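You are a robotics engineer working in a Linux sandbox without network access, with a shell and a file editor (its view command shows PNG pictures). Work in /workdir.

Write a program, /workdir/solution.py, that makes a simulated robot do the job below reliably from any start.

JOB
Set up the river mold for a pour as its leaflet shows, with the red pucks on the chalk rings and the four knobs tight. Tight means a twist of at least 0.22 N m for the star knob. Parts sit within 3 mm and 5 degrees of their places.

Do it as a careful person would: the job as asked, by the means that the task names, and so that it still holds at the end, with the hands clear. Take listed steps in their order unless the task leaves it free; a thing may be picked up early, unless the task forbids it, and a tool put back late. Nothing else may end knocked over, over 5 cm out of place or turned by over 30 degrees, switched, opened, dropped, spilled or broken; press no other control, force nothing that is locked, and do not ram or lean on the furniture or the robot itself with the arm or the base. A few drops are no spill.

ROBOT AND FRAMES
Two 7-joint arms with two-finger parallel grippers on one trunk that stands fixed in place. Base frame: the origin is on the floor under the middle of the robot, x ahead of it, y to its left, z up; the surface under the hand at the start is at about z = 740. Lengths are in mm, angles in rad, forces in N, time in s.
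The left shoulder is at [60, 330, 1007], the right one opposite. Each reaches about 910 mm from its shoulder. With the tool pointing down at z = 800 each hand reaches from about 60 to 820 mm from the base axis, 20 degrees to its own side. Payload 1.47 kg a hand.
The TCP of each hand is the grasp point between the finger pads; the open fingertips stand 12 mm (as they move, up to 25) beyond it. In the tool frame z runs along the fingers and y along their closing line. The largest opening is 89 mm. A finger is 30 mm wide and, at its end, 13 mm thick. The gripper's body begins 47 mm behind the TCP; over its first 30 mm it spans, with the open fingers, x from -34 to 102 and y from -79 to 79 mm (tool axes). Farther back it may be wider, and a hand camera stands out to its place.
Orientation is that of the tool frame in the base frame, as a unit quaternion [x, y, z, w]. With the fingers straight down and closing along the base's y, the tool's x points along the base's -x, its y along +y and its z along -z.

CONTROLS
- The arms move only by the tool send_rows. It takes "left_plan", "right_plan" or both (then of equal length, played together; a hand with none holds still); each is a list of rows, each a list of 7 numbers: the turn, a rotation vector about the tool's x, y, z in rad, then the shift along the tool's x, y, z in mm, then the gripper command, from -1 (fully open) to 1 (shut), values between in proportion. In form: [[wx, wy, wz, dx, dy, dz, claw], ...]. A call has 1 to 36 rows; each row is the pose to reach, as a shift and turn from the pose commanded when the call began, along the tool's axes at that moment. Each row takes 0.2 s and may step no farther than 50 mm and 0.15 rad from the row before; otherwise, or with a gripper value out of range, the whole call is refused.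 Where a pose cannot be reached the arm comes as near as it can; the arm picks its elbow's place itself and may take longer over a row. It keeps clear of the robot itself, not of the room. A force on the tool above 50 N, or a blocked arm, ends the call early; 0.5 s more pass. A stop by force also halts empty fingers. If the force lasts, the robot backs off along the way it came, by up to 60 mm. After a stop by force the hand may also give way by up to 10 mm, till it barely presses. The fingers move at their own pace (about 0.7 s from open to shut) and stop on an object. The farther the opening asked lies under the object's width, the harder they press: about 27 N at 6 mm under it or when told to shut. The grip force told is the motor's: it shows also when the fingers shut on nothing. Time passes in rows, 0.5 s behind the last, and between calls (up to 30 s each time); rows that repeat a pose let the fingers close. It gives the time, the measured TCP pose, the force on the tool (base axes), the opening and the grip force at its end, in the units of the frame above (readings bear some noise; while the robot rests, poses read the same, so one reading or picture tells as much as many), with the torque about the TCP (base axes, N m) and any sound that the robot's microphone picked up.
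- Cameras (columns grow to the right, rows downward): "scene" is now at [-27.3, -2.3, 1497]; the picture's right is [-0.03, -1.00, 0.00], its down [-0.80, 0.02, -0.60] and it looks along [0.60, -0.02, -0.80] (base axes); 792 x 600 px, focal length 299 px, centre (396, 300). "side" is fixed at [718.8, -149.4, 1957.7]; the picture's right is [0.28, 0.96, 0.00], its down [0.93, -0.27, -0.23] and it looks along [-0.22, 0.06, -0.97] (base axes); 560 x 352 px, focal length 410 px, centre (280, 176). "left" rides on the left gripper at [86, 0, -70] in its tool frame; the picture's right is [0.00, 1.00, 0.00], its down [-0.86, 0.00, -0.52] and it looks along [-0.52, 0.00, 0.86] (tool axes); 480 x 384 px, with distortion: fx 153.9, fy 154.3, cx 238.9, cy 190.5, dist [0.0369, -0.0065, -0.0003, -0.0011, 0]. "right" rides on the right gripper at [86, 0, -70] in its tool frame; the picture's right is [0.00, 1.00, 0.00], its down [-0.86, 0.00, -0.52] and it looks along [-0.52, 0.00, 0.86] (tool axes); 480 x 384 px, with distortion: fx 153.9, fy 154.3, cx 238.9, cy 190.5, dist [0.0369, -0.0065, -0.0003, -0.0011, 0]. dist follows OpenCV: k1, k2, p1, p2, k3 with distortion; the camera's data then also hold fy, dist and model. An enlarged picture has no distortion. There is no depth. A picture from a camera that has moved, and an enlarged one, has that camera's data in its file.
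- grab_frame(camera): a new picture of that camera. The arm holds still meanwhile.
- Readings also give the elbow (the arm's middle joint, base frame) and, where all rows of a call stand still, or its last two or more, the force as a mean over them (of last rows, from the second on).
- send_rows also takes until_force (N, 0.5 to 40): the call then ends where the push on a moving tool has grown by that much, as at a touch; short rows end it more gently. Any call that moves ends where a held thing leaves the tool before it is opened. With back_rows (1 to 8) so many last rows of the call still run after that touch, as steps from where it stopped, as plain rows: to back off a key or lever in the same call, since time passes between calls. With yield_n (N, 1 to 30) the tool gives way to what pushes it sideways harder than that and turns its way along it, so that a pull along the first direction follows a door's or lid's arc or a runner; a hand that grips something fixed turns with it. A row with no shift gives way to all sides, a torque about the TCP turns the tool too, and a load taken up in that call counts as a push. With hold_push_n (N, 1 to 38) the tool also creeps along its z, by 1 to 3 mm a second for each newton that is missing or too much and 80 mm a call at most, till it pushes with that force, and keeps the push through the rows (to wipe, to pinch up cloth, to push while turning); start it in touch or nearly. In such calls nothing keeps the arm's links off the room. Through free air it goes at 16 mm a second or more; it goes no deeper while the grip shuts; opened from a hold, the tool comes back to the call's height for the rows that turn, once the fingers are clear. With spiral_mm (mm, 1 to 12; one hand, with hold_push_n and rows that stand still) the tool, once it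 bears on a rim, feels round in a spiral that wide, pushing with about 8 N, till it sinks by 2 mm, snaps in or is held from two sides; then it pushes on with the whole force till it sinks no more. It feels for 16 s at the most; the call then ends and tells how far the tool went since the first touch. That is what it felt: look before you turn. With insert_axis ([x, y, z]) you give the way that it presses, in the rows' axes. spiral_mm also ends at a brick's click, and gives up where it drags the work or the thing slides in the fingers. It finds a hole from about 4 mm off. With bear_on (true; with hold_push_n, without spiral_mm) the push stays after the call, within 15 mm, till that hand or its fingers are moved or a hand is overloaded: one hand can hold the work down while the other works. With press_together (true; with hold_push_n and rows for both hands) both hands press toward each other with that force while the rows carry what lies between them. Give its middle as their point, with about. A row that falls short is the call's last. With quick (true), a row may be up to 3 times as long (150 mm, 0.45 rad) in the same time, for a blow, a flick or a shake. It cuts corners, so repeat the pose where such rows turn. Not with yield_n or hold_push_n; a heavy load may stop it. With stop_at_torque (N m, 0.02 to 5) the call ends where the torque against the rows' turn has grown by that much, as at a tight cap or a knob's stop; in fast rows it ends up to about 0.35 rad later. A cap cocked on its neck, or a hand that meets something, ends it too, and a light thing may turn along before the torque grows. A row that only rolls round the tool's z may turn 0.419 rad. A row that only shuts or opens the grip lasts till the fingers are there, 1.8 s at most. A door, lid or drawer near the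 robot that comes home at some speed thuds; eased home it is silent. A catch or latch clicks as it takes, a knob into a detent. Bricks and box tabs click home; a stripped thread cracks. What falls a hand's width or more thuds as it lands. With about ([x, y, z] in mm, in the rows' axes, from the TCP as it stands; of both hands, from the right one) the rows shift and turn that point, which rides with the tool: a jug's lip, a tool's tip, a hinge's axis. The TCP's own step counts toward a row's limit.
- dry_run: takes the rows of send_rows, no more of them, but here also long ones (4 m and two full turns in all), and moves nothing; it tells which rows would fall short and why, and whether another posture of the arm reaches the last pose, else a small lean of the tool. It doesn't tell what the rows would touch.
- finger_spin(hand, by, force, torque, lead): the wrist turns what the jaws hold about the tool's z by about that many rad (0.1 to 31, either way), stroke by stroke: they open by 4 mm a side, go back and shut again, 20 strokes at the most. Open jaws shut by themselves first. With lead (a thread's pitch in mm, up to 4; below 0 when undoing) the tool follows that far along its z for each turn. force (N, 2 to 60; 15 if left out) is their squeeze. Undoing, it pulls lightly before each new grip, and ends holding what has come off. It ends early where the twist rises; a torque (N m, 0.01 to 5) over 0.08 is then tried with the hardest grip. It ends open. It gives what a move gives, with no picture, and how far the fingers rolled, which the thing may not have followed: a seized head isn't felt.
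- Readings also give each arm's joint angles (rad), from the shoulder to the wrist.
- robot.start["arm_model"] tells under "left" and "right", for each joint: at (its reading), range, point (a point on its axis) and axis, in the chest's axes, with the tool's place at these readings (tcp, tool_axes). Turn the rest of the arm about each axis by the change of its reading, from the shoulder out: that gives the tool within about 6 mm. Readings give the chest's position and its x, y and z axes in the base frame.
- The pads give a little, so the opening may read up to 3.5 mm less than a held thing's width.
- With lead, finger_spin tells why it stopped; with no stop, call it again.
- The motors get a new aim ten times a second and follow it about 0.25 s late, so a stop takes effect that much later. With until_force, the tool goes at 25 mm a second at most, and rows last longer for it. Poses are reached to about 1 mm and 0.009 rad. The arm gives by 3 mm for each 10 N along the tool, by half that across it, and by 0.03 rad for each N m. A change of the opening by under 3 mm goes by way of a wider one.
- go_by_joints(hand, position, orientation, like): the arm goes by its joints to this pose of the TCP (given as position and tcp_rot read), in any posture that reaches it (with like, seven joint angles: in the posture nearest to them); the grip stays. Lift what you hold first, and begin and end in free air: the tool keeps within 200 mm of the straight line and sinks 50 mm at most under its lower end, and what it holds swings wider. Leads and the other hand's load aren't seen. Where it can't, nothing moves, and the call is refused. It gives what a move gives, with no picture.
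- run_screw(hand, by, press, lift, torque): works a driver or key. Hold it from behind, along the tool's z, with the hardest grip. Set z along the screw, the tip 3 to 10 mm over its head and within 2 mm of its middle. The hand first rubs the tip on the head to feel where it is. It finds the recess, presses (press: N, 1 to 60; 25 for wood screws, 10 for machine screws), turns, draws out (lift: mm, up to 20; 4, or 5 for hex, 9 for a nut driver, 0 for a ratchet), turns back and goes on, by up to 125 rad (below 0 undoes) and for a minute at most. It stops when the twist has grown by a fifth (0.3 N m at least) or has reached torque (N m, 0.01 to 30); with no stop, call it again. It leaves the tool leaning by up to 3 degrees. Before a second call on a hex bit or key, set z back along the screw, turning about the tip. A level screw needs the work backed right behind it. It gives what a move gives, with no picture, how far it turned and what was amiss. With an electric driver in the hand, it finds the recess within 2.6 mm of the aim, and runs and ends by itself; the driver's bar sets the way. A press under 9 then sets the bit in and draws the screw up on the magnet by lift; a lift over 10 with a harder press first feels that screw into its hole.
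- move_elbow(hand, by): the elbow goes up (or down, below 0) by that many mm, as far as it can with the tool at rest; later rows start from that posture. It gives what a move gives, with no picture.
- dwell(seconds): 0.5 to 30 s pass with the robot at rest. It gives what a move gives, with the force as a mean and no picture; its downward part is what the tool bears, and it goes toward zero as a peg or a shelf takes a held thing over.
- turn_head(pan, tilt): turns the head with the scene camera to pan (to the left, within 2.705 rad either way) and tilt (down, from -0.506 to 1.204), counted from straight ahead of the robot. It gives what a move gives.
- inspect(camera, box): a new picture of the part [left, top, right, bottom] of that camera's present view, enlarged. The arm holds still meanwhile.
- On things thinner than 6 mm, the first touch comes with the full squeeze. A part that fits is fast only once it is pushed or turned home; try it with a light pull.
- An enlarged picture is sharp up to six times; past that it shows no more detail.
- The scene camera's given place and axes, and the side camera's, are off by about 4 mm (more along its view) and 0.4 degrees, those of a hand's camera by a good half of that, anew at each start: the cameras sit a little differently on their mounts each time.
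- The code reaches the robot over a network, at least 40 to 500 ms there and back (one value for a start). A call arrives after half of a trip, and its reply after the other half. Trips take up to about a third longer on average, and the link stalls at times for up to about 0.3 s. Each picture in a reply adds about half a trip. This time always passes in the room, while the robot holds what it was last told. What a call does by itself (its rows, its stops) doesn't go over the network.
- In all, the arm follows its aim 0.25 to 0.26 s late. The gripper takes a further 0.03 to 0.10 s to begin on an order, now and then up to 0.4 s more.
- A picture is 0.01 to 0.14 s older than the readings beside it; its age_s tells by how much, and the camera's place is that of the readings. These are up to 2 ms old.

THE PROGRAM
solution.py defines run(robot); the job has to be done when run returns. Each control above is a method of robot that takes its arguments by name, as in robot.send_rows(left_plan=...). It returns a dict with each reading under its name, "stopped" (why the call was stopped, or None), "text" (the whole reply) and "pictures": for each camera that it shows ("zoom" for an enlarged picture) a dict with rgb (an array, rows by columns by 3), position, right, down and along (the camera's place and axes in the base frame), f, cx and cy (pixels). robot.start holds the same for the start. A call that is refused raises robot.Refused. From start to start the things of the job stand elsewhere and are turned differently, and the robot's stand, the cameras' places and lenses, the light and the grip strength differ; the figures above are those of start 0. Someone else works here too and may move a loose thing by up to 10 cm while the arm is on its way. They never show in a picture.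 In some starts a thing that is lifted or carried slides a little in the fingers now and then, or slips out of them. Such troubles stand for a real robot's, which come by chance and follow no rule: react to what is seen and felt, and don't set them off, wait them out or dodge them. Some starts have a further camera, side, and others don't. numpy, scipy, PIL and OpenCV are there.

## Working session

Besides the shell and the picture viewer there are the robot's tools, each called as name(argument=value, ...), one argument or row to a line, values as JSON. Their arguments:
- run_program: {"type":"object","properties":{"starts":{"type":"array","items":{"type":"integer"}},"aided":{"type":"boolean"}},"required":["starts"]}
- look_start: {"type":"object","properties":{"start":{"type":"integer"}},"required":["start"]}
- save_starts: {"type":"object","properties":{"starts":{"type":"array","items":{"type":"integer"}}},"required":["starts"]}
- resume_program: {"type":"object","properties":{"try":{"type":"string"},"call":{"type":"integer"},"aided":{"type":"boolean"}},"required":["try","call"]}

Start 0 reads:
t: 0.0
left_position: [379.1, 98.6, 1106.0]
left_tcp_rot: [0.0, 1.0, -0.001, 0.0]
left_wrist_force: [-0.4, 0.0, 0.1]
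left_ft_torque: [0.01, 0.03, 0.02]
left_width: 88.8
left_gripper_force: 0.0
left_joint angles: [0.71, -0.278, -0.07, 1.929, -0.019, 1.491, -2.496]
left_elbow: [39.5, 351.8, 1305.2]
right_position: [404.0, -224.1, 1094.7]
right_tcp_rot: [-0.001, 1.0, 0.0, 0.0]
right_wrist_force: [0.3, -0.7, 0.3]
right_ft_torque: [0.05, 0.01, 0.01]
right_width: 88.8
right_gripper_force: 0.1
right_joint angles: [1.368, -0.618, -0.756, 2.04, -0.41, 1.578, -2.433]
right_elbow: [67.8, -470.8, 1270.9]
chest position: [0.4, -0.1, 1007.8]
chest axes: [[1.0, 0.0004, 0.0], [-0.0004, 1.0, 0.0], [0.0, 0.0, 1.0]]
head pan, tilt: [-0.031, 0.927]
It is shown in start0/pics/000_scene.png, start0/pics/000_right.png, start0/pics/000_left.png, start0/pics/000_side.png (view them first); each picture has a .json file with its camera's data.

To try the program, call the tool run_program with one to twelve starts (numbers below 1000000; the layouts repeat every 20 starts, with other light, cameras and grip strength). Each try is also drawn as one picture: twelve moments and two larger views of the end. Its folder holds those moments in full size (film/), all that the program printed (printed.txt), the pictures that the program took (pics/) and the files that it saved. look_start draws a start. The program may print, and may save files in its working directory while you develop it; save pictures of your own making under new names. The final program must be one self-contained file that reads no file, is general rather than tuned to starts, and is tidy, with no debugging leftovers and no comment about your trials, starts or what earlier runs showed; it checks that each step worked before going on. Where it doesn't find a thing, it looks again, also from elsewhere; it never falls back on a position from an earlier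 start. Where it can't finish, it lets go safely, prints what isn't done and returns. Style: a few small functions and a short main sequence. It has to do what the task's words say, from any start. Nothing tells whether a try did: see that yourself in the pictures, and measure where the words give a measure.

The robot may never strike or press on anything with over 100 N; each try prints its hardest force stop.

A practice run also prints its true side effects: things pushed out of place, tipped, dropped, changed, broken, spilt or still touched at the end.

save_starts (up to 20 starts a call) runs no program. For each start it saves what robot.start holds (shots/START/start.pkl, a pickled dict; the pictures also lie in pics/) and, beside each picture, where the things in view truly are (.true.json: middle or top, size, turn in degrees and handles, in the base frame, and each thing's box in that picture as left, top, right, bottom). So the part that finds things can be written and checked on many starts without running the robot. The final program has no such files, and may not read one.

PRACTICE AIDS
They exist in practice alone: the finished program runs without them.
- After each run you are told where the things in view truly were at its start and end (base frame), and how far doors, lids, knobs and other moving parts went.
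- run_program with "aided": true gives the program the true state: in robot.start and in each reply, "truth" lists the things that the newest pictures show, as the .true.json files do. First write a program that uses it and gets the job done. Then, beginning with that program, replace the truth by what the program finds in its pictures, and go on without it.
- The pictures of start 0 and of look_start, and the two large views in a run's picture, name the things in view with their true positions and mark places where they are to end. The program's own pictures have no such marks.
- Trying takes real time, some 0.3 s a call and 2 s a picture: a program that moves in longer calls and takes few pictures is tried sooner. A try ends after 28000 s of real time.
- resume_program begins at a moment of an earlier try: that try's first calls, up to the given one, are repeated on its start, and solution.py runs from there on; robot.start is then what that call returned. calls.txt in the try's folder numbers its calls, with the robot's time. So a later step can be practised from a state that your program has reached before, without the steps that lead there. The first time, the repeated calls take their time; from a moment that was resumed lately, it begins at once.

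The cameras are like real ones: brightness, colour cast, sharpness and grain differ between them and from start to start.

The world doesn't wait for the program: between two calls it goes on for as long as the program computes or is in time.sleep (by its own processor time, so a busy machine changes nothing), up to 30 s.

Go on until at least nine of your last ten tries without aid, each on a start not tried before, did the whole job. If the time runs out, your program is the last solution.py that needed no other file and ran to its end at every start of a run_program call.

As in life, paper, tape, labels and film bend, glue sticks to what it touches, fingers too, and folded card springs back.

```bash
cd /workdir; ls -laR . | head -50; cat start0/pics/*.json; nproc; free -g; python3 -V
```

```text
.:
total 16
drwxr-xr-x  4 agent agent 4096 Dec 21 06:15 .
drwxr-xr-x 22 root  root  4096 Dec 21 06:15 ..
drwxr-xr-x  2 agent agent 4096 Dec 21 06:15 pics
drwxr-xr-x  3 agent agent 4096 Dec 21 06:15 start0

./pics:
total 8
drwxr-xr-x 2 agent agent 4096 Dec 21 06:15 .
drwxr-xr-x 4 agent agent 4096 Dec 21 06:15 ..

./start0:
total 12
drwxr-xr-x 3 agent agent 4096 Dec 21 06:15 .
drwxr-xr-x 4 agent agent 4096 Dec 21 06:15 ..
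drwxr-xr-x 2 agent agent 4096 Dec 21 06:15 pics

./start0/pics:
total 1460
drwxr-xr-x 2 agent agent   4096 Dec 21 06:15 .
drwxr-xr-x 3 agent agent   4096 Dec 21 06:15 ..
-rw-r--r-- 1 agent agent    273 Jan  1  1970 000_left.json
-rw-r--r-- 1 agent agent 250169 Jan  1  1970 000_left.png
-rw-r--r-- 1 agent agent    274 Jan  1  1970 000_right.json
-rw-r--r-- 1 agent agent 254713 Jan  1  1970 000_right.png
-rw-r--r-- 1 agent agent    193 Jan  1  1970 000_scene.json
-rw-r--r-- 1 agent agent 635795 Jan  1  1970 000_scene.png
-rw-r--r-- 1 agent agent    195 Jan  1  1970 000_side.json
-rw-r--r-- 1 agent agent 319216 Jan  1  1970 000_side.png
{"position": [293.6, 97.7, 1175.4], "right": [-0.0015, 1.0, -0.0002], "down": [0.8557, 0.0014, 0.5177], "along": [0.5177, 0.0006, -0.8557], "f": 153.9, "cx": 238.9, "cy": 190.5, "fy": 154.3, "dist": [0.0369, -0.0065, -0.0003, -0.0011, 0], "model": "radial", "age_s": 0.096}{"position": [319.3, -224.1, 1164.6], "right": [0.0003, 1.0, -0.0001], "down": [0.8554, -0.0002, 0.518], "along": [0.518, -0.0002, -0.8554], "f": 153.9, "cx": 238.9, "cy": 190.5, "fy": 154.3, "dist": [0.0369, -0.0065, -0.0003, -0.0011, 0], "model": "radial", "age_s": 0.073}{"position": [-27.3, -2.3, 1497.0], "right": [-0.0308, -0.9995, 0.0], "down": [-0.7994, 0.0246, -0.6003], "along": [0.6, -0.0185, -0.7998], "f": 298.7, "cx": 396.0, "cy": 300.0, "age_s": 0.072}{"position": [718.8, -149.4, 1957.7], "right": [0.2771, 0.9608, 0.0], "down": [0.9348, -0.2696, -0.2311], "along": [-0.2221, 0.064, -0.9729], "f": 410.2, "cx": 280.0, "cy": 176.0, "age_s": 0.085}2
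               total        used        free      shared  buff/cache   available
Mem:               3           0           3           0           0           3
Swap:              0           0           0
Python 3.13.15
```

View /workdir/start0/pics/000_scene.png

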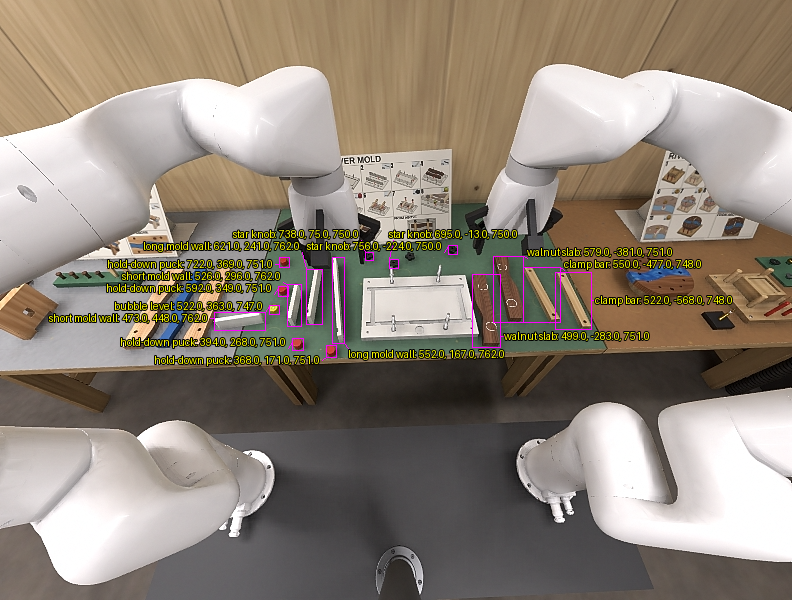

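View /workdir/start0/pics/000_right.png

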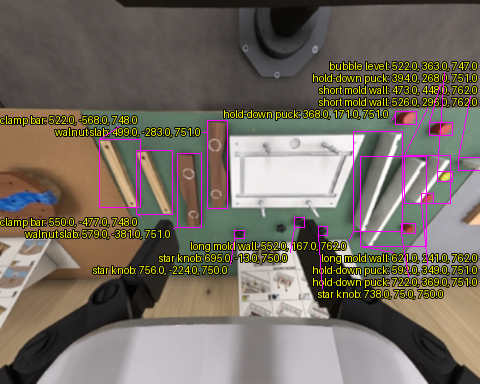

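View /workdir/start0/pics/000_left.png

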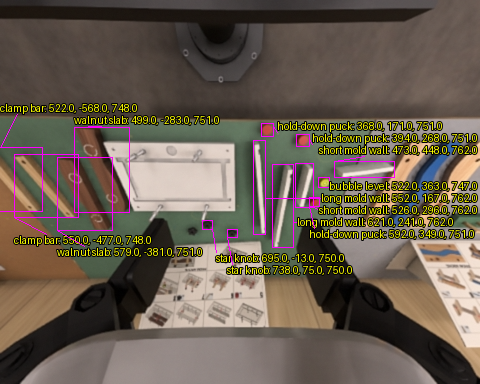

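View /workdir/start0/pics/000_side.png

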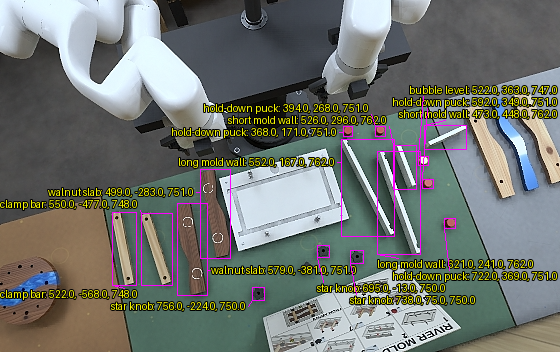

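save_starts(
  starts=[0,1,2,3,4,5,6,7,8,9,10,11,12,13,14,15,16,17,18,19],
)

```text
shots/0: start.pkl, pics/000_scene.true.json, pics/000_right.true.json, pics/000_left.true.json, pics/000_side.true.json
shots/1: start.pkl, pics/000_scene.true.json, pics/000_right.true.json, pics/000_left.true.json, pics/000_side.true.json
shots/2: start.pkl, pics/000_scene.true.json, pics/000_right.true.json, pics/000_left.true.json, pics/000_side.true.json
shots/3: start.pkl, pics/000_scene.true.json, pics/000_right.true.json, pics/000_left.true.json, pics/000_side.true.json
shots/4: start.pkl, pics/000_scene.true.json, pics/000_right.true.json, pics/000_left.true.json, pics/000_side.true.json
shots/5: start.pkl, pics/000_scene.true.json, pics/000_right.true.json, pics/000_left.true.json, pics/000_side.true.json
shots/6: start.pkl, pics/000_scene.true.json, pics/000_right.true.json, pics/000_left.true.json, pics/000_side.true.json
shots/7: start.pkl, pics/000_scene.true.json, pics/000_right.true.json, pics/000_left.true.json, pics/000_side.true.json
shots/8: start.pkl, pics/000_scene.true.json, pics/000_right.true.json, pics/000_left.true.json, pics/000_side.true.json
shots/9: start.pkl, pics/000_scene.true.json, pics/000_right.true.json, pics/000_left.true.json, pics/000_side.true.json
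shots/10: start.pkl, pics/000_scene.true.json, pics/000_right.true.json, pics/000_left.true.json, pics/000_side.true.json
shots/11: start.pkl, pics/000_scene.true.json, pics/000_right.true.json, pics/000_left.true.json, pics/000_side.true.json
shots/12: start.pkl, pics/000_scene.true.json, pics/000_right.true.json, pics/000_left.true.json, pics/000_side.true.json
shots/13: start.pkl, pics/000_scene.true.json, pics/000_right.true.json, pics/000_left.true.json, pics/000_side.true.json
shots/14: start.pkl, pics/000_scene.true.json, pics/000_right.true.json, pics/000_left.true.json, pics/000_side.true.json
shots/15: start.pkl, pics/000_scene.true.json, pics/000_right.true.json, pics/000_left.true.json, pics/000_side.true.json
shots/16: start.pkl, pics/000_scene.true.json, pics/000_right.true.json, pics/000_left.true.json, pics/000_side.true.json
shots/17: start.pkl, pics/000_scene.true.json, pics/000_right.true.json, pics/000_left.true.json, pics/000_side.true.json
shots/18: start.pkl, pics/000_scene.true.json, pics/000_right.true.json, pics/000_left.true.json, pics/000_side.true.json
shots/19: start.pkl, pics/000_scene.true.json, pics/000_right.true.json, pics/000_left.true.json, pics/000_side.true.json
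```

```bash
cd /workdir; cat > solution.py <<'EOF'
import numpy as np, pickle
from PIL import Image
def run(robot):
    s=robot.start
    print({k:(v if k not in('pictures',) else list(v)) for k,v in s.items()})
    print([a for a in dir(robot)])
    r=robot.inspect(camera='scene',box=[320,140,460,250])
    print(r['text'])
    print({k:(v if k!='rgb' else v.shape) for k,v in r['pictures']['zoom'].items()})
    r=robot.inspect(camera='scene',box=[350,255,490,355])
    r=robot.inspect(camera='side',box=[250,260,460,352])
    r=robot.inspect(camera='side',box=[215,150,365,260])
    r=robot.inspect(camera='left',box=[130,230,280,340])
    print(r['text'])
    print({k:(v if k!='rgb' else v.shape) for k,v in r['pictures']['zoom'].items()})
EOF
```

```text
(no output)
```

run_program(
  starts=[0],
  aided=true,
)

```text
start 0: the program ran to its end; ended at 1 s after 5 calls; force stops 0; side effects: none; picture: runs/002_start0/film.png
truly, at the start (base frame, mm): long mold wall middle [552.0, 167.0, 762.0], turned 8.0 degrees; short mold wall middle [526.0, 296.0, 762.0], turned -90.0 degrees; walnut slab middle [499.0, -283.0, 751.0], turned -3.0 degrees; clamp bar middle [550.0, -477.0, 748.0], turned 95.0 degrees; long mold wall middle [621.0, 241.0, 762.0], turned 0.0 degrees; short mold wall middle [473.0, 448.0, 762.0], turned -171.0 degrees; walnut slab middle [579.0, -381.0, 751.0], turned 177.0 degrees; clamp bar middle [522.0, -568.0, 748.0], turned 89.0 degrees; hold-down puck middle [394.0, 268.0, 751.0], turned -28.0 degrees; hold-down puck middle [592.0, 349.0, 751.0], turned 151.0 degrees; hold-down puck middle [722.0, 369.0, 751.0], turned -177.0 degrees; hold-down puck middle [368.0, 171.0, 751.0], turned -3.0 degrees; bubble level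 middle [522.0, 363.0, 747.0], turned -8.0 degrees; star knob middle [695.0, -13.0, 750.0], turned 96.0 degrees; star knob middle [738.0, 75.0, 750.0], turned -113.0 degrees; star knob middle [756.0, -224.0, 750.0], turned -169.0 degrees
truly, at the end (base frame, mm): long mold wall middle [552.0, 167.0, 762.0], turned 8.0 degrees; short mold wall middle [526.0, 296.0, 762.0], turned -90.0 degrees; walnut slab middle [499.0, -283.0, 751.0], turned -3.0 degrees; clamp bar middle [550.0, -477.0, 748.0], turned 95.0 degrees; long mold wall middle [621.0, 241.0, 762.0], turned 0.0 degrees; short mold wall middle [473.0, 448.0, 762.0], turned -171.0 degrees; walnut slab middle [579.0, -381.0, 751.0], turned 177.0 degrees; clamp bar middle [522.0, -568.0, 748.0], turned 89.0 degrees; hold-down puck middle [394.0, 268.0, 751.0], turned -28.0 degrees; hold-down puck middle [592.0, 349.0, 751.0], turned 151.0 degrees; hold-down puck middle [722.0, 369.0, 751.0], turned -177.0 degrees; hold-down puck middle [368.0, 171.0, 751.0], turned -3.0 degrees; bubble level middle [522.0, 363.0, 747.0], turned -8.0 degrees; star knob middle [695.0, -13.0, 750.0], turned 96.0 degrees; star knob middle [738.0, 75.0, 750.0], turned -113.0 degrees; star knob middle [756.0, -224.0, 750.0], turned -169.0 degrees
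 3.05433], [-2.02458, 2.05949], [-3.05433, 3.05433], [-0.05236, 3.15905], [-3.05433, 3.05433], [-1.65806, 3.10669], [-3.05433, 3.05433]], 'point': [[60.0, 330.0, 0.0], [60.0, 330.0, 0.0], [-0.7, 382.2, 281.8], [39.9, 352.1, 296.2], [318.4, 144.0, 345.6], [318.4, 144.0, 345.6], [379.1, 98.3, 248.6]], 'axis': [[0.0, 0.0, -1.0], [0.6523, 0.7579, 0.0], [0.2071, -0.1783, -0.9619], [0.6005, 0.7994, -0.0188], [-0.796, 0.5999, 0.0811], [0.6019, 0.7986, 0.0], [0.0001, 0.0, 1.0]], 'slides': [False, False, False, False, False, False, False], 'tcp': [379.1, 98.3, 98.8], 'tool_axes': [[-1.0, -0.0004, 0.0001], [-0.0004, 1.0, 0.0], [-0.0001, 0.0, -1.0]]}, 'right': {'at': [1.36781, -0.61837, -0.75625, 2.03959, -0.40928, 1.57865, -2.43316], 'range': [[-3.05433, 3.05433], [-2.02458, 2.05949], [-3.05433, 3.05433], [-0.05236, 3.15905], [-3.05433, 3.05433], [-1.65806, 3.10669], [-3.05433, 3.05433]], 'point': [[60.0, -330.0, 0.0], [60.0, -330.0, 0.0], [25.8, -496.4, 238.8], [67.3, -473.1, 260.9], [346.9, -273.9, 334.7], [346.9, -273.9, 334.7], [404.6, -224.5, 237.7]], 'axis': [[0.0, 0.0, 1.0], [-0.9795, 0.2016, 0.0], [-0.1169, -0.5677, 0.8149], [-0.5997, 0.6944, 0.3978], [0.759, 0.651, 0.008], [-0.651, 0.7591, -0.0002], [0.0002, -0.0001, -1.0]], 'slides': [False, False, False, False, False, False, False], 'tcp': [404.7, -224.5, 87.9], 'tool_axes': [[-1.0, -0.0005, -0.0002], [-0.0005, 1.0, -0.0001], [0.0002, -0.0001, -1.0]]}}}
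['Refused', '__class__', '__delattr__', '__dict__', '__dir__', '__doc__', '__eq__', '__firstlineno__', '__format__', '__ge__', '__getattr__', '__getattribute__', '__getstate__', '__gt__', '__hash__', '__init__', '__init_subclass__', '__le__', '__lt__', '__module__', '__ne__', '__new__', '__reduce__', '__reduce_ex__', '__repr__', '__setattr__', '__sizeof__', '__static_attributes__', '__str__', '__subclasshook__', '__weakref__', '_answer', '_n', 'start']
5.45 times; it has an f, cx and cy of its own
{'position': array([ -27.3,   -2.3, 1497. ]), 'right': array([-0.0312, -0.9995,  0.    ]), 'down': array([-0.7994,  0.0249, -0.6003]), 'along': array([ 0.6   , -0.0187, -0.7998]), 'f': 1629.1, 'cx': 428.7, 'cy': 872.7, 'age_s': 0.095, 'rgb': (600, 792, 3)}
3.25 times; it has an f, cx and cy of its own
{'position': array([ 293.6,   97.6, 1175.4]), 'right': array([-1.1e-03,  1.0e+00, -1.0e-04]), 'down': array([0.8557, 0.001 , 0.5176]), 'along': array([ 5.176e-01,  5.000e-04, -8.557e-01]), 'f': 500.2, 'cx': 346.7, 'cy': -106.6, 'age_s': 0.085, 'rgb': (384, 480, 3)}
```

```bash
cd /workdir; ls -R runs | head -50; cat runs/002_start0/printed.txt | cut -c1-6000; cat runs/002_start0/calls.txt; cat shots/0/pics/000_scene.true.json
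```

```text
runs:
002_start0

runs/002_start0:
calls.txt
film
film.png
pics
printed.txt
solution.py

runs/002_start0/film:
00_0s.png
01_0s.png
02_0s.png
03_0s.png
04_0s.png
05_0s.png
06_1s.png
07_1s.png
08_1s.png
09_1s.png
10_1s.png
11_1s.png

runs/002_start0/pics:
000_left.json
000_left.png
000_right.json
000_right.png
000_scene.json
000_scene.png
000_side.json
000_side.png
001_zoom.json
001_zoom.png
002_zoom.json
002_zoom.png
003_zoom.json
003_zoom.png
004_zoom.json
004_zoom.png
005_zoom.json
005_zoom.png
{'stopped': None, 'text': 't: 0.0\nleft_position: [379.1, 98.6, 1106.0]\nleft_tcp_rot: [0.0, 1.0, -0.001, 0.0]\nleft_wrist_force: [-0.4, 0.0, 0.1]\nleft_ft_torque: [0.01, 0.03, 0.02]\nleft_width: 88.8\nleft_gripper_force: 0.0\nleft_joint angles: [0.71, -0.278, -0.07, 1.929, -0.019, 1.491, -2.496]\nleft_elbow: [39.5, 351.8, 1305.2]\nright_position: [404.0, -224.1, 1094.7]\nright_tcp_rot: [-0.001, 1.0, 0.0, 0.0]\nright_wrist_force: [0.3, -0.7, 0.3]\nright_ft_torque: [0.05, 0.01, 0.01]\nright_width: 88.8\nright_gripper_force: 0.1\nright_joint angles: [1.368, -0.618, -0.756, 2.04, -0.41, 1.578, -2.433]\nright_elbow: [67.8, -470.8, 1270.9]\nchest position: [0.4, -0.1, 1007.8]\nchest axes: [[1.0, 0.0004, 0.0], [-0.0004, 1.0, 0.0], [0.0, 0.0, 1.0]]\nhead pan, tilt: [-0.031, 0.927]', 't': 0.0, 'left_position': [379.1, 98.6, 1106.0], 'left_tcp_rot': [0.0, 1.0, -0.001, 0.0], 'left_wrist_force': [-0.4, 0.0, 0.1], 'left_ft_torque': [0.01, 0.03, 0.02], 'left_width': 88.8, 'left_gripper_force': 0.0, 'left_joint angles': [0.71, -0.278, -0.07, 1.929, -0.019, 1.491, -2.496], 'left_elbow': [39.5, 351.8, 1305.2], 'right_position': [404.0, -224.1, 1094.7], 'right_tcp_rot': [-0.001, 1.0, 0.0, 0.0], 'right_wrist_force': [0.3, -0.7, 0.3], 'right_ft_torque': [0.05, 0.01, 0.01], 'right_width':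 88.8, 'right_gripper_force': 0.1, 'right_joint angles': [1.368, -0.618, -0.756, 2.04, -0.41, 1.578, -2.433], 'right_elbow': [67.8, -470.8, 1270.9], 'chest position': [0.4, -0.1, 1007.8], 'chest axes': [[1.0, 0.0004, 0.0], [-0.0004, 1.0, 0.0], [0.0, 0.0, 1.0]], 'head pan, tilt': [-0.031, 0.927], 'truth': [{'name': 'long mold wall', 'centre': [552.0, 167.0, 762.0], 'size': [310.0, 12.0, 44.0], 'yaw': 8.0, 'tilt': 0, 'foot_top_z': [740.0, 784.0]}, {'name': 'short mold wall', 'centre': [526.0, 296.0, 762.0], 'size': [12.0, 127.0, 44.0], 'yaw': -90.0, 'tilt': 0, 'foot_top_z': [740.0, 784.0]}, {'name': 'walnut slab', 'centre': [499.0, -283.0, 751.0], 'size': [258.0, 47.0, 22.0], 'yaw': -3.0, 'tilt': 0, 'foot_top_z': [740.0, 762.0]}, {'name': 'clamp bar', 'centre': [550.0, -477.0, 748.0], 'size': [26.0, 212.0, 16.0], 'yaw': 95.0, 'tilt': 0, 'foot_top_z': [740.0, 756.0]}, {'name': 'long mold wall', 'centre': [621.0, 241.0, 762.0], 'size': [310.0, 12.0, 44.0], 'yaw': 0.0, 'tilt': 0, 'foot_top_z': [740.0, 784.0]}, {'name': 'short mold wall', 'centre': [473.0, 448.0, 762.0], 'size': [12.0, 127.0, 44.0], 'yaw': -171.0, 'tilt': 0, 'foot_top_z': [740.0, 784.0]}, {'name': 'walnut slab', 'centre': [579.0, -381.0, 751.0], 'size': [258.0, 47.0, 22.0], 'yaw': 177.0, 'tilt': 0, 'foot_top_z': [740.0, 762.0]}, {'name': 'clamp bar', 'centre': [522.0, -568.0, 748.0], 'size': [26.0, 212.0, 16.0], 'yaw': 89.0, 'tilt': 0, 'foot_top_z': [740.0, 756.0]}, {'name': 'hold-down puck', 'centre': [394.0, 268.0, 751.0], 'size': [26.0, 26.0, 22.0], 'yaw': -28.0, 'tilt': 0, 'foot_top_z': [740.0, 762.0]}, {'name': 'hold-down puck', 'centre': [592.0, 349.0, 751.0], 'size': [26.0, 26.0, 22.0], 'yaw': 151.0, 'tilt': 0, 'foot_top_z': [740.0, 762.0]}, {'name': 'hold-down puck', 'centre': [722.0, 369.0, 751.0], 'size':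 [26.0, 26.0, 22.0], 'yaw': -177.0, 'tilt': 0, 'foot_top_z': [740.0, 762.0]}, {'name': 'hold-down puck', 'centre': [368.0, 171.0, 751.0], 'size': [26.0, 26.0, 22.0], 'yaw': -3.0, 'tilt': 0, 'foot_top_z': [740.0, 762.0]}, {'name': 'bubble level', 'centre': [522.0, 363.0, 747.0], 'size': [26.0, 26.0, 15.0], 'yaw': -8.0, 'tilt': 0, 'foot_top_z': [740.0, 755.0]}, {'name': 'star knob', 'centre': [695.0, -13.0, 750.0], 'size': [35.0, 33.0, 20.0], 'yaw': 96.0, 'tilt': 0, 'foot_top_z': [740.0, 760.0]}, {'name': 'star knob', 'centre': [738.0, 75.0, 750.0], 'size': [35.0, 33.0, 20.0], 'yaw': -113.0, 'tilt': 0, 'foot_top_z': [740.0, 760.0]}, {'name': 'star knob', 'centre': [756.0, -224.0, 750.0], 'size': [35.0, 33.0, 20.0], 'yaw': -169.0, 'tilt': 0, 'foot_top_z': [740.0, 760.0]}], 'pictures': ['scene', 'right', 'left', 'side'], 'arm_model': {'left': {'at': [0.7107, -0.27681, -0.06894, 1.92824, -0.01885, 1.48964, -2.4953], 'range': [[-3.05433, 3.05433], [-2.02458, 2.05949], [-3.05433, 3.05433], [-0.05236, 3.15905], [-3.05433, 3.05433], [-1.65806, 3.10669], [-3.05433, 3.05433]], 'point': [[60.0, 330.0, 0.0], [60.0, 330.0, 0.0], [-0.7, 382.2, 281.8], [39.9, 352.1, 296.2], [318.4, 144.0, 345.6], [318.4, 144.0, 345.6], [379.1, 98.3, 248.6]], 'axis': [[0.0, 0.0, -1.0], [0.6523, 0.7579, 0.0], [0.2071, -0.1783, -0.9619], [0.6005, 0.7994, -0.0188], [-0.796, 0.5999, 0.0811], [0.6019, 0.7986, 0.0], [0.0001, 0.0, 1.0]], 'slides': [False, False, False, False, False, False, False], 'tcp': [379.1, 98.3, 98.8], 'tool_axes': [[-1.0, -0.0004, 0.0001], [-0.0004, 1.0, 0.0], [-0.0001, 0.0, -1.0]]}, 'right': {'at': [1.36781, -0.61837, -0.75625, 2.03959, -0.40928, 1.57865, -2.43316], 'range': [[-3.05433, 3.05433], [-2.02458, 2.05949], [-3.05433, 3.05433], [-0.05236, 3.15905], [-3.05433, 3.05433], [-1.65806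, 3.10669], [-3.05433, 3.05433]], 'point': [[60.0, -330.0, 0.0], [60.0, -330.0, 0.0], [25.8, -496.4, 238.8], [67.3, -473.1, 260.9], [346.9, -273.9, 334.7], [346.9, -273.9, 334.7], [404.6, -224.5, 237.7]], 'axis': [[0.0, 0.0, 1.0], [-0.9795, 0.2016, 0.0], [-0.1169, -0.5677, 0.8149], [-0.5997, 0.6944, 0.3978], [0.759, 0.651, 0.008], [-0.651, 0.7591, -0.0002], [0.0002, -0.0001, -1.0]], 'slides': [False, False, False, False, False, False, False], 'tcp': [404.7, -224.5, 87.9], 'tool_axes': [[-1.0, -0.0005, -0.0002], [-0.0005, 1.0, -0.0001], [0.0002, -0.0001, -1.0]]}}}
['Refused', '__class__', '__delattr__', '__dict__', '__dir__', '__doc__', '__eq__', '__firstlineno__', '__format__', '__ge__', '__getattr__', '__getattribute__', '__getstate__', '__gt__', '__hash__', '__init__', '__init_subclass__', '__le__', '__lt__', '__module__', '__ne__', '__new__', '__reduce__', '__reduce_ex__', '__repr__', '__setattr__', '__sizeof__', '__static_attributes__', '__str__', '__subclasshook__', '__weakref__', '_answer', '_n', 'start']
5.45 times; it has an f, cx and cy of its own
{'position': array([ -27.3,   -2.3, 1497. ]), 'right': array([-0.0312, -0.9995,  0.    ]), 'down': array([-0.7994,  0.0249, -0.6003]), 'along': array([ 0.6   , -0.0187, -0.7998]), 'f': 1629.1, 'cx': 428.7, 'cy': 872.7, 'age_s': 0.095, 'rgb': (600, 792, 3)}
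3.25 times; it has an f, cx and cy of its own
{'position': array([ 293.6,   97.6, 1175.4]), 'right': array([-1.1e-03,  1.0e+00, -1.0e-04]), 'down': array([0.8557, 0.001 , 0.5176]), 'along': array([ 5.176e-01,  5.000e-04, -8.557e-01]), 'f': 500.2, 'cx': 346.7, 'cy': -106.6, 'age_s': 0.085, 'rgb': (384, 480, 3)}
1 0.1 s inspect
2 0.2 s inspect
3 0.4 s inspect
4 0.6 s inspect
5 0.7 s inspect
{"time_s": 0.0, "things": [{"name": "long mold wall", "centre": [552.0, 167.0, 762.0], "size": [310.0, 12.0, 44.0], "yaw": 8.0, "tilt": 0, "foot_top_z": [740.0, 784.0], "box": [332, 257, 344, 343]}, {"name": "short mold wall", "centre": [526.0, 296.0, 762.0], "size": [12.0, 127.0, 44.0], "yaw": -90.0, "tilt": 0, "foot_top_z": [740.0, 784.0], "box": [287, 284, 301, 326]}, {"name": "walnut slab", "centre": [499.0, -283.0, 751.0], "size": [258.0, 47.0, 22.0], "yaw": -3.0, "tilt": 0, "foot_top_z": [740.0, 762.0], "box": [472, 274, 500, 347]}, {"name": "clamp bar", "centre": [550.0, -477.0, 748.0], "size": [26.0, 212.0, 16.0], "yaw": 95.0, "tilt": 0, "foot_top_z": [740.0, 756.0], "box": [523, 267, 560, 322]}, {"name": "long mold wall", "centre": [621.0, 241.0, 762.0], "size": [310.0, 12.0, 44.0], "yaw": 0.0, "tilt": 0, "foot_top_z": [740.0, 784.0], "box": [306, 269, 322, 324]}, {"name": "short mold wall", "centre": [473.0, 448.0, 762.0], "size": [12.0, 127.0, 44.0], "yaw": -171.0, "tilt": 0, "foot_top_z": [740.0, 784.0], "box": [214, 312, 265, 330]}, {"name": "walnut slab", "centre": [579.0, -381.0, 751.0], "size": [258.0, 47.0, 22.0], "yaw": 177.0, "tilt": 0, "foot_top_z": [740.0, 762.0], "box": [493, 256, 523, 322]}, {"name": "clamp bar", "centre": [522.0, -568.0, 748.0], "size": [26.0, 212.0, 16.0], "yaw": 89.0, "tilt": 0, "foot_top_z": [740.0, 756.0], "box": [555, 272, 591, 329]}, {"name":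 "hold-down puck", "centre": [394.0, 268.0, 751.0], "size": [26.0, 26.0, 22.0], "yaw": -28.0, "tilt": 0, "foot_top_z": [740.0, 762.0], "box": [292, 338, 303, 350]}, {"name": "hold-down puck", "centre": [592.0, 349.0, 751.0], "size": [26.0, 26.0, 22.0], "yaw": 151.0, "tilt": 0, "foot_top_z": [740.0, 762.0], "box": [278, 286, 288, 296]}, {"name": "hold-down puck", "centre": [722.0, 369.0, 751.0], "size": [26.0, 26.0, 22.0], "yaw": -177.0, "tilt": 0, "foot_top_z": [740.0, 762.0], "box": [279, 257, 289, 267]}, {"name": "hold-down puck", "centre": [368.0, 171.0, 751.0], "size": [26.0, 26.0, 22.0], "yaw": -3.0, "tilt": 0, "foot_top_z": [740.0, 762.0], "box": [326, 345, 336, 357]}, {"name": "bubble level", "centre": [522.0, 363.0, 747.0], "size": [26.0, 26.0, 15.0], "yaw": -8.0, "tilt": 0, "foot_top_z": [740.0, 755.0], "box": [269, 305, 279, 314]}, {"name": "star knob", "centre": [695.0, -13.0, 750.0], "size": [35.0, 33.0, 20.0], "yaw": 96.0, "tilt": 0, "foot_top_z": [740.0, 760.0], "box": [389, 259, 398, 268]}, {"name": "star knob", "centre": [738.0, 75.0, 750.0], "size": [35.0, 33.0, 20.0], "yaw": -113.0, "tilt": 0, "foot_top_z": [740.0, 760.0], "box": [365, 252, 373, 260]}, {"name": "star knob", "centre": [756.0, -224.0, 750.0], "size": [35.0, 33.0, 20.0], "yaw": -169.0, "tilt": 0, "foot_top_z": [740.0, 760.0], "box": [448, 245, 457, 254]}]}
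```

View /workdir/runs/002_start0/film.png

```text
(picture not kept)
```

View /workdir/runs/002_start0/pics/001_zoom.png

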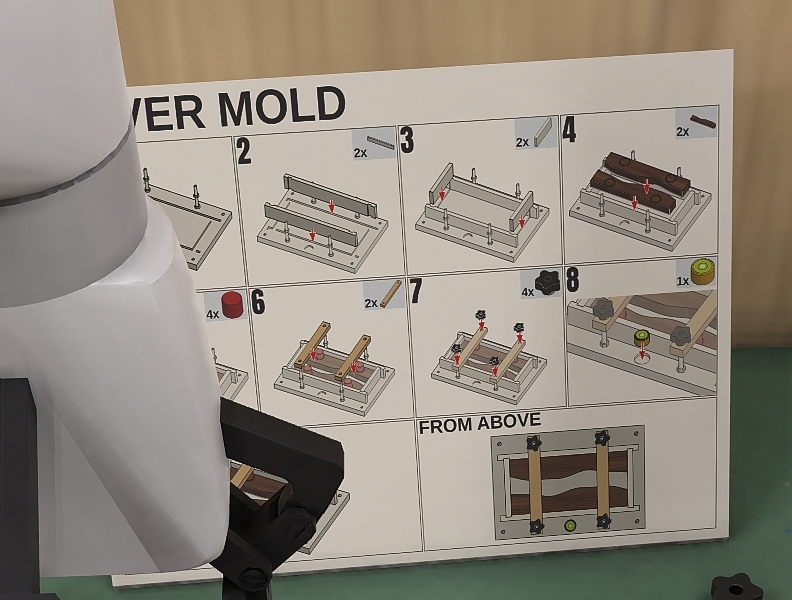

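View /workdir/runs/002_start0/pics/002_zoom.png

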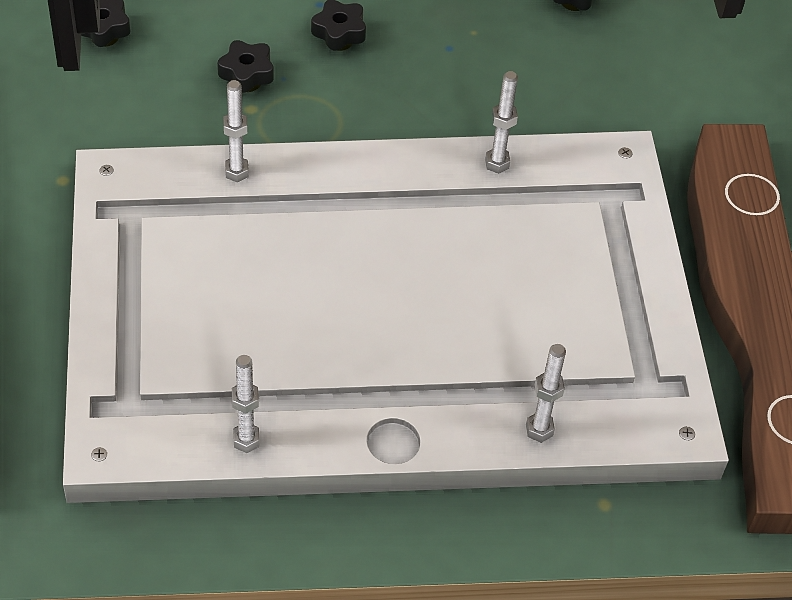

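View /workdir/runs/002_start0/pics/004_zoom.png

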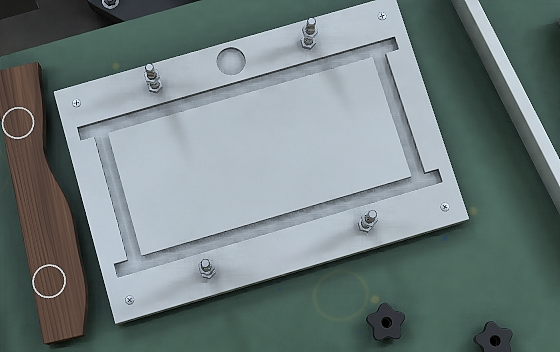

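```bash
cd /workdir; mkdir -p dev; cat > dev/ov.py <<'EOF'
import pickle, numpy as np, json, cv2
from PIL import Image
ims=[]
for i in range(20):
    s=pickle.load(open(f'shots/{i}/start.pkl','rb'))
    im=s['pictures']['scene']['rgb']
    print(i,im.shape,list(s['pictures']),s['left_position'],s['right_position'],s['chest position'],s['chest axes'][0],s['head pan, tilt'],s['pictures']['scene']['position'],s['pictures']['scene']['f'], s['pictures']['left']['f'])
    c=im[130:400,130:660].copy()
    cv2.putText(c,str(i),(5,20),0,0.7,(255,255,0),2)
    ims.append(c)
for k in range(2):
    Image.fromarray(np.vstack([np.hstack(ims[k*10+j*2:k*10+j*2+2]) for j in range(5)])).save(f'dev/ov{k}.png')
print(s.keys())
EOF
python3 dev/ov.py
```

```text
0 (600, 792, 3) ['scene', 'right', 'left', 'side'] [379.1, 98.6, 1106.0] [404.0, -224.1, 1094.7] [0.4, -0.1, 1007.8] [1.0, 0.0004, 0.0] [-0.031, 0.927] [ -27.3   -2.3 1497. ] 298.7 153.9
1 (600, 792, 3) ['scene', 'right', 'left', 'side'] [387.5, 252.5, 1084.8] [369.7, -132.2, 1108.3] [-0.2, -1.0, 1007.6] [1.0, 0.0, 0.0] [-0.021, 0.937] [ -27.9   -1.5 1496.2] 354.5 153.9
2 (600, 792, 3) ['scene', 'right', 'left', 'side'] [425.0, 183.6, 1074.2] [401.6, -230.7, 1108.4] [-0.4, -0.6, 1006.5] [1.0, 0.0004, 0.0] [-0.11, 0.946] [ -28.8   -8.  1495.7] 392.7 153.9
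3 (600, 792, 3) ['scene', 'right', 'left', 'side'] [438.2, 148.5, 1064.2] [357.5, -158.4, 1098.5] [0.6, -0.8, 1006.7] [1.0, 0.0, 0.0] [-0.175, 0.99] [ -32.   -12.3 1492.5] 305.9 153.9
4 (600, 792, 3) ['scene', 'right', 'left', 'side'] [368.9, 129.3, 1085.8] [434.3, -161.1, 1017.2] [-0.2, 0.2, 1006.7] [1.0, 0.0004, 0.0] [-0.026, 0.93] [ -27.4   -1.9 1496.8] 330.7 153.9
5 (600, 792, 3) ['scene', 'right', 'left', 'side'] [429.6, 171.2, 1038.6] [437.8, -230.1, 1079.1] [-1.7, -1.6, 1007.0] [1.0, 0.0004, 0.0] [-0.103, 0.974] [ -30.4   -7.4 1493.5] 308.4 153.9
6 (600, 792, 3) ['scene', 'right', 'left', 'side'] [376.4, 107.0, 1098.8] [441.8, -265.8, 1068.4] [0.2, -0.5, 1007.1] [1.0, 0.0004, 0.0] [-0.122, 0.932] [ -28.    -9.  1496.6] 362.3 153.9
7 (600, 792, 3) ['scene', 'right', 'left', 'side'] [446.3, 119.7, 1042.9] [395.9, -236.8, 1039.9] [-0.4, -0.4, 1007.0] [1.0, 0.0004, 0.0] [-0.066, 0.894] [ -25.5   -5.1 1499.6] 341.4 153.9
8 (600, 792, 3) ['scene', 'right', 'left', 'side'] [433.8, 161.3, 1024.2] [423.6, -185.8, 1046.2] [0.7, -0.6, 1007.0] [1.0, 0.0004, 0.0] [-0.066, 0.983] [ -30.8   -4.8 1492.9] 343.6 153.9
9 (600, 792, 3) ['scene', 'right', 'left', 'side'] [446.2, 121.8, 1053.5] [337.5, -197.2, 1111.5] [-0.6, -0.6, 1007.7] [1.0, 0.0004, 0.0] [-0.178, 0.92] [ -25.5  -13.7 1494.1] 316.9 153.9
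10 (600, 792, 3) ['scene', 'right', 'left', 'side'] [428.6, 173.8, 1042.0] [411.5, -211.4, 1038.9] [0.2, 0.4, 1007.2] [1.0, 0.0004, 0.0] [0.007, 0.93] [-2.7400e+01  5.0000e-01  1.4968e+03] 371.0 153.9
11 (600, 792, 3) ['scene', 'right', 'left', 'side'] [341.5, 190.3, 1126.0] [442.9, -132.7, 1023.1] [0.9, -0.3, 1006.8] [1.0, 0.0004, 0.0] [0.021, 0.948] [ -28.4    1.6 1495.6] 342.3 153.9
12 (600, 792, 3) ['scene', 'right', 'left', 'side'] [448.7, 117.4, 1053.0] [401.2, -231.0, 1108.0] [0.7, 0.1, 1007.0] [1.0, 0.0004, 0.0] [-0.112, 0.906] [ -26.5   -8.5 1498.6] 312.9 153.9
13 (600, 792, 3) ['scene', 'right', 'left', 'side'] [453.8, 93.6, 1034.3] [581.1, -325.3, 1023.6] [-0.4, -0.3, 1006.3] [1.0, 0.0, 0.0] [-0.033, 0.944] [ -28.2   -2.4 1495.8] 327.8 153.9
14 (600, 792, 3) ['scene', 'right', 'left', 'side'] [385.9, 71.9, 1072.7] [418.6, -194.5, 1088.4] [1.0, -0.5, 1007.6] [1.0, 0.0004, 0.0] [-0.129, 0.925] [ -27.8   -9.6 1497.2] 383.4 153.9
15 (600, 792, 3) ['scene', 'right', 'left', 'side'] [388.8, 45.8, 1049.4] [328.9, -211.7, 1125.1] [0.5, -0.4, 1007.6] [1.0, 0.0004, 0.0] [-0.216, 0.909] [ -28.   -16.2 1498.3] 405.2 153.9
16 (600, 792, 3) ['scene', 'right', 'left', 'side'] [423.3, 183.8, 1082.2] [443.3, -218.3, 1122.3] [-0.7, 0.5, 1007.0] [1.0, 0.0004, 0.0] [0.01, 0.942] [-2.8100e+01  8.0000e-01  1.4958e+03] 306.7 153.9
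17 (600, 792, 3) ['scene', 'right', 'left', 'side'] [433.0, 164.0, 1025.8] [420.4, -192.9, 1018.8] [-0.4, -0.1, 1007.4] [1.0, 0.0004, 0.0] [-0.129, 0.927] [ -26.7   -9.8 1495.6] 345.1 153.9
18 (600, 792, 3) ['scene', 'right', 'left', 'side'] [465.4, 221.8, 1048.3] [351.4, -171.6, 1122.8] [0.9, -0.3, 1006.6] [1.0, 0.0, 0.0] [0.007, 0.97] [-2.9800e+01  6.0000e-01  1.4938e+03] 325.8 153.9
19 (600, 792, 3) ['scene', 'right', 'left', 'side'] [440.6, 139.0, 1039.7] [494.5, -278.5, 1019.9] [-0.1, 0.8, 1007.7] [1.0, 0.0004, 0.0] [-0.059, 0.967] [ -29.8   -4.3 1494.1] 333.6 153.9
dict_keys(['stopped', 'text', 't', 'left_position', 'left_tcp_rot', 'left_wrist_force', 'left_ft_torque', 'left_width', 'left_gripper_force', 'left_joint angles', 'left_elbow', 'right_position', 'right_tcp_rot', 'right_wrist_force', 'right_ft_torque', 'right_width', 'right_gripper_force', 'right_joint angles', 'right_elbow', 'chest position', 'chest axes', 'head pan, tilt', 'pictures'])
```

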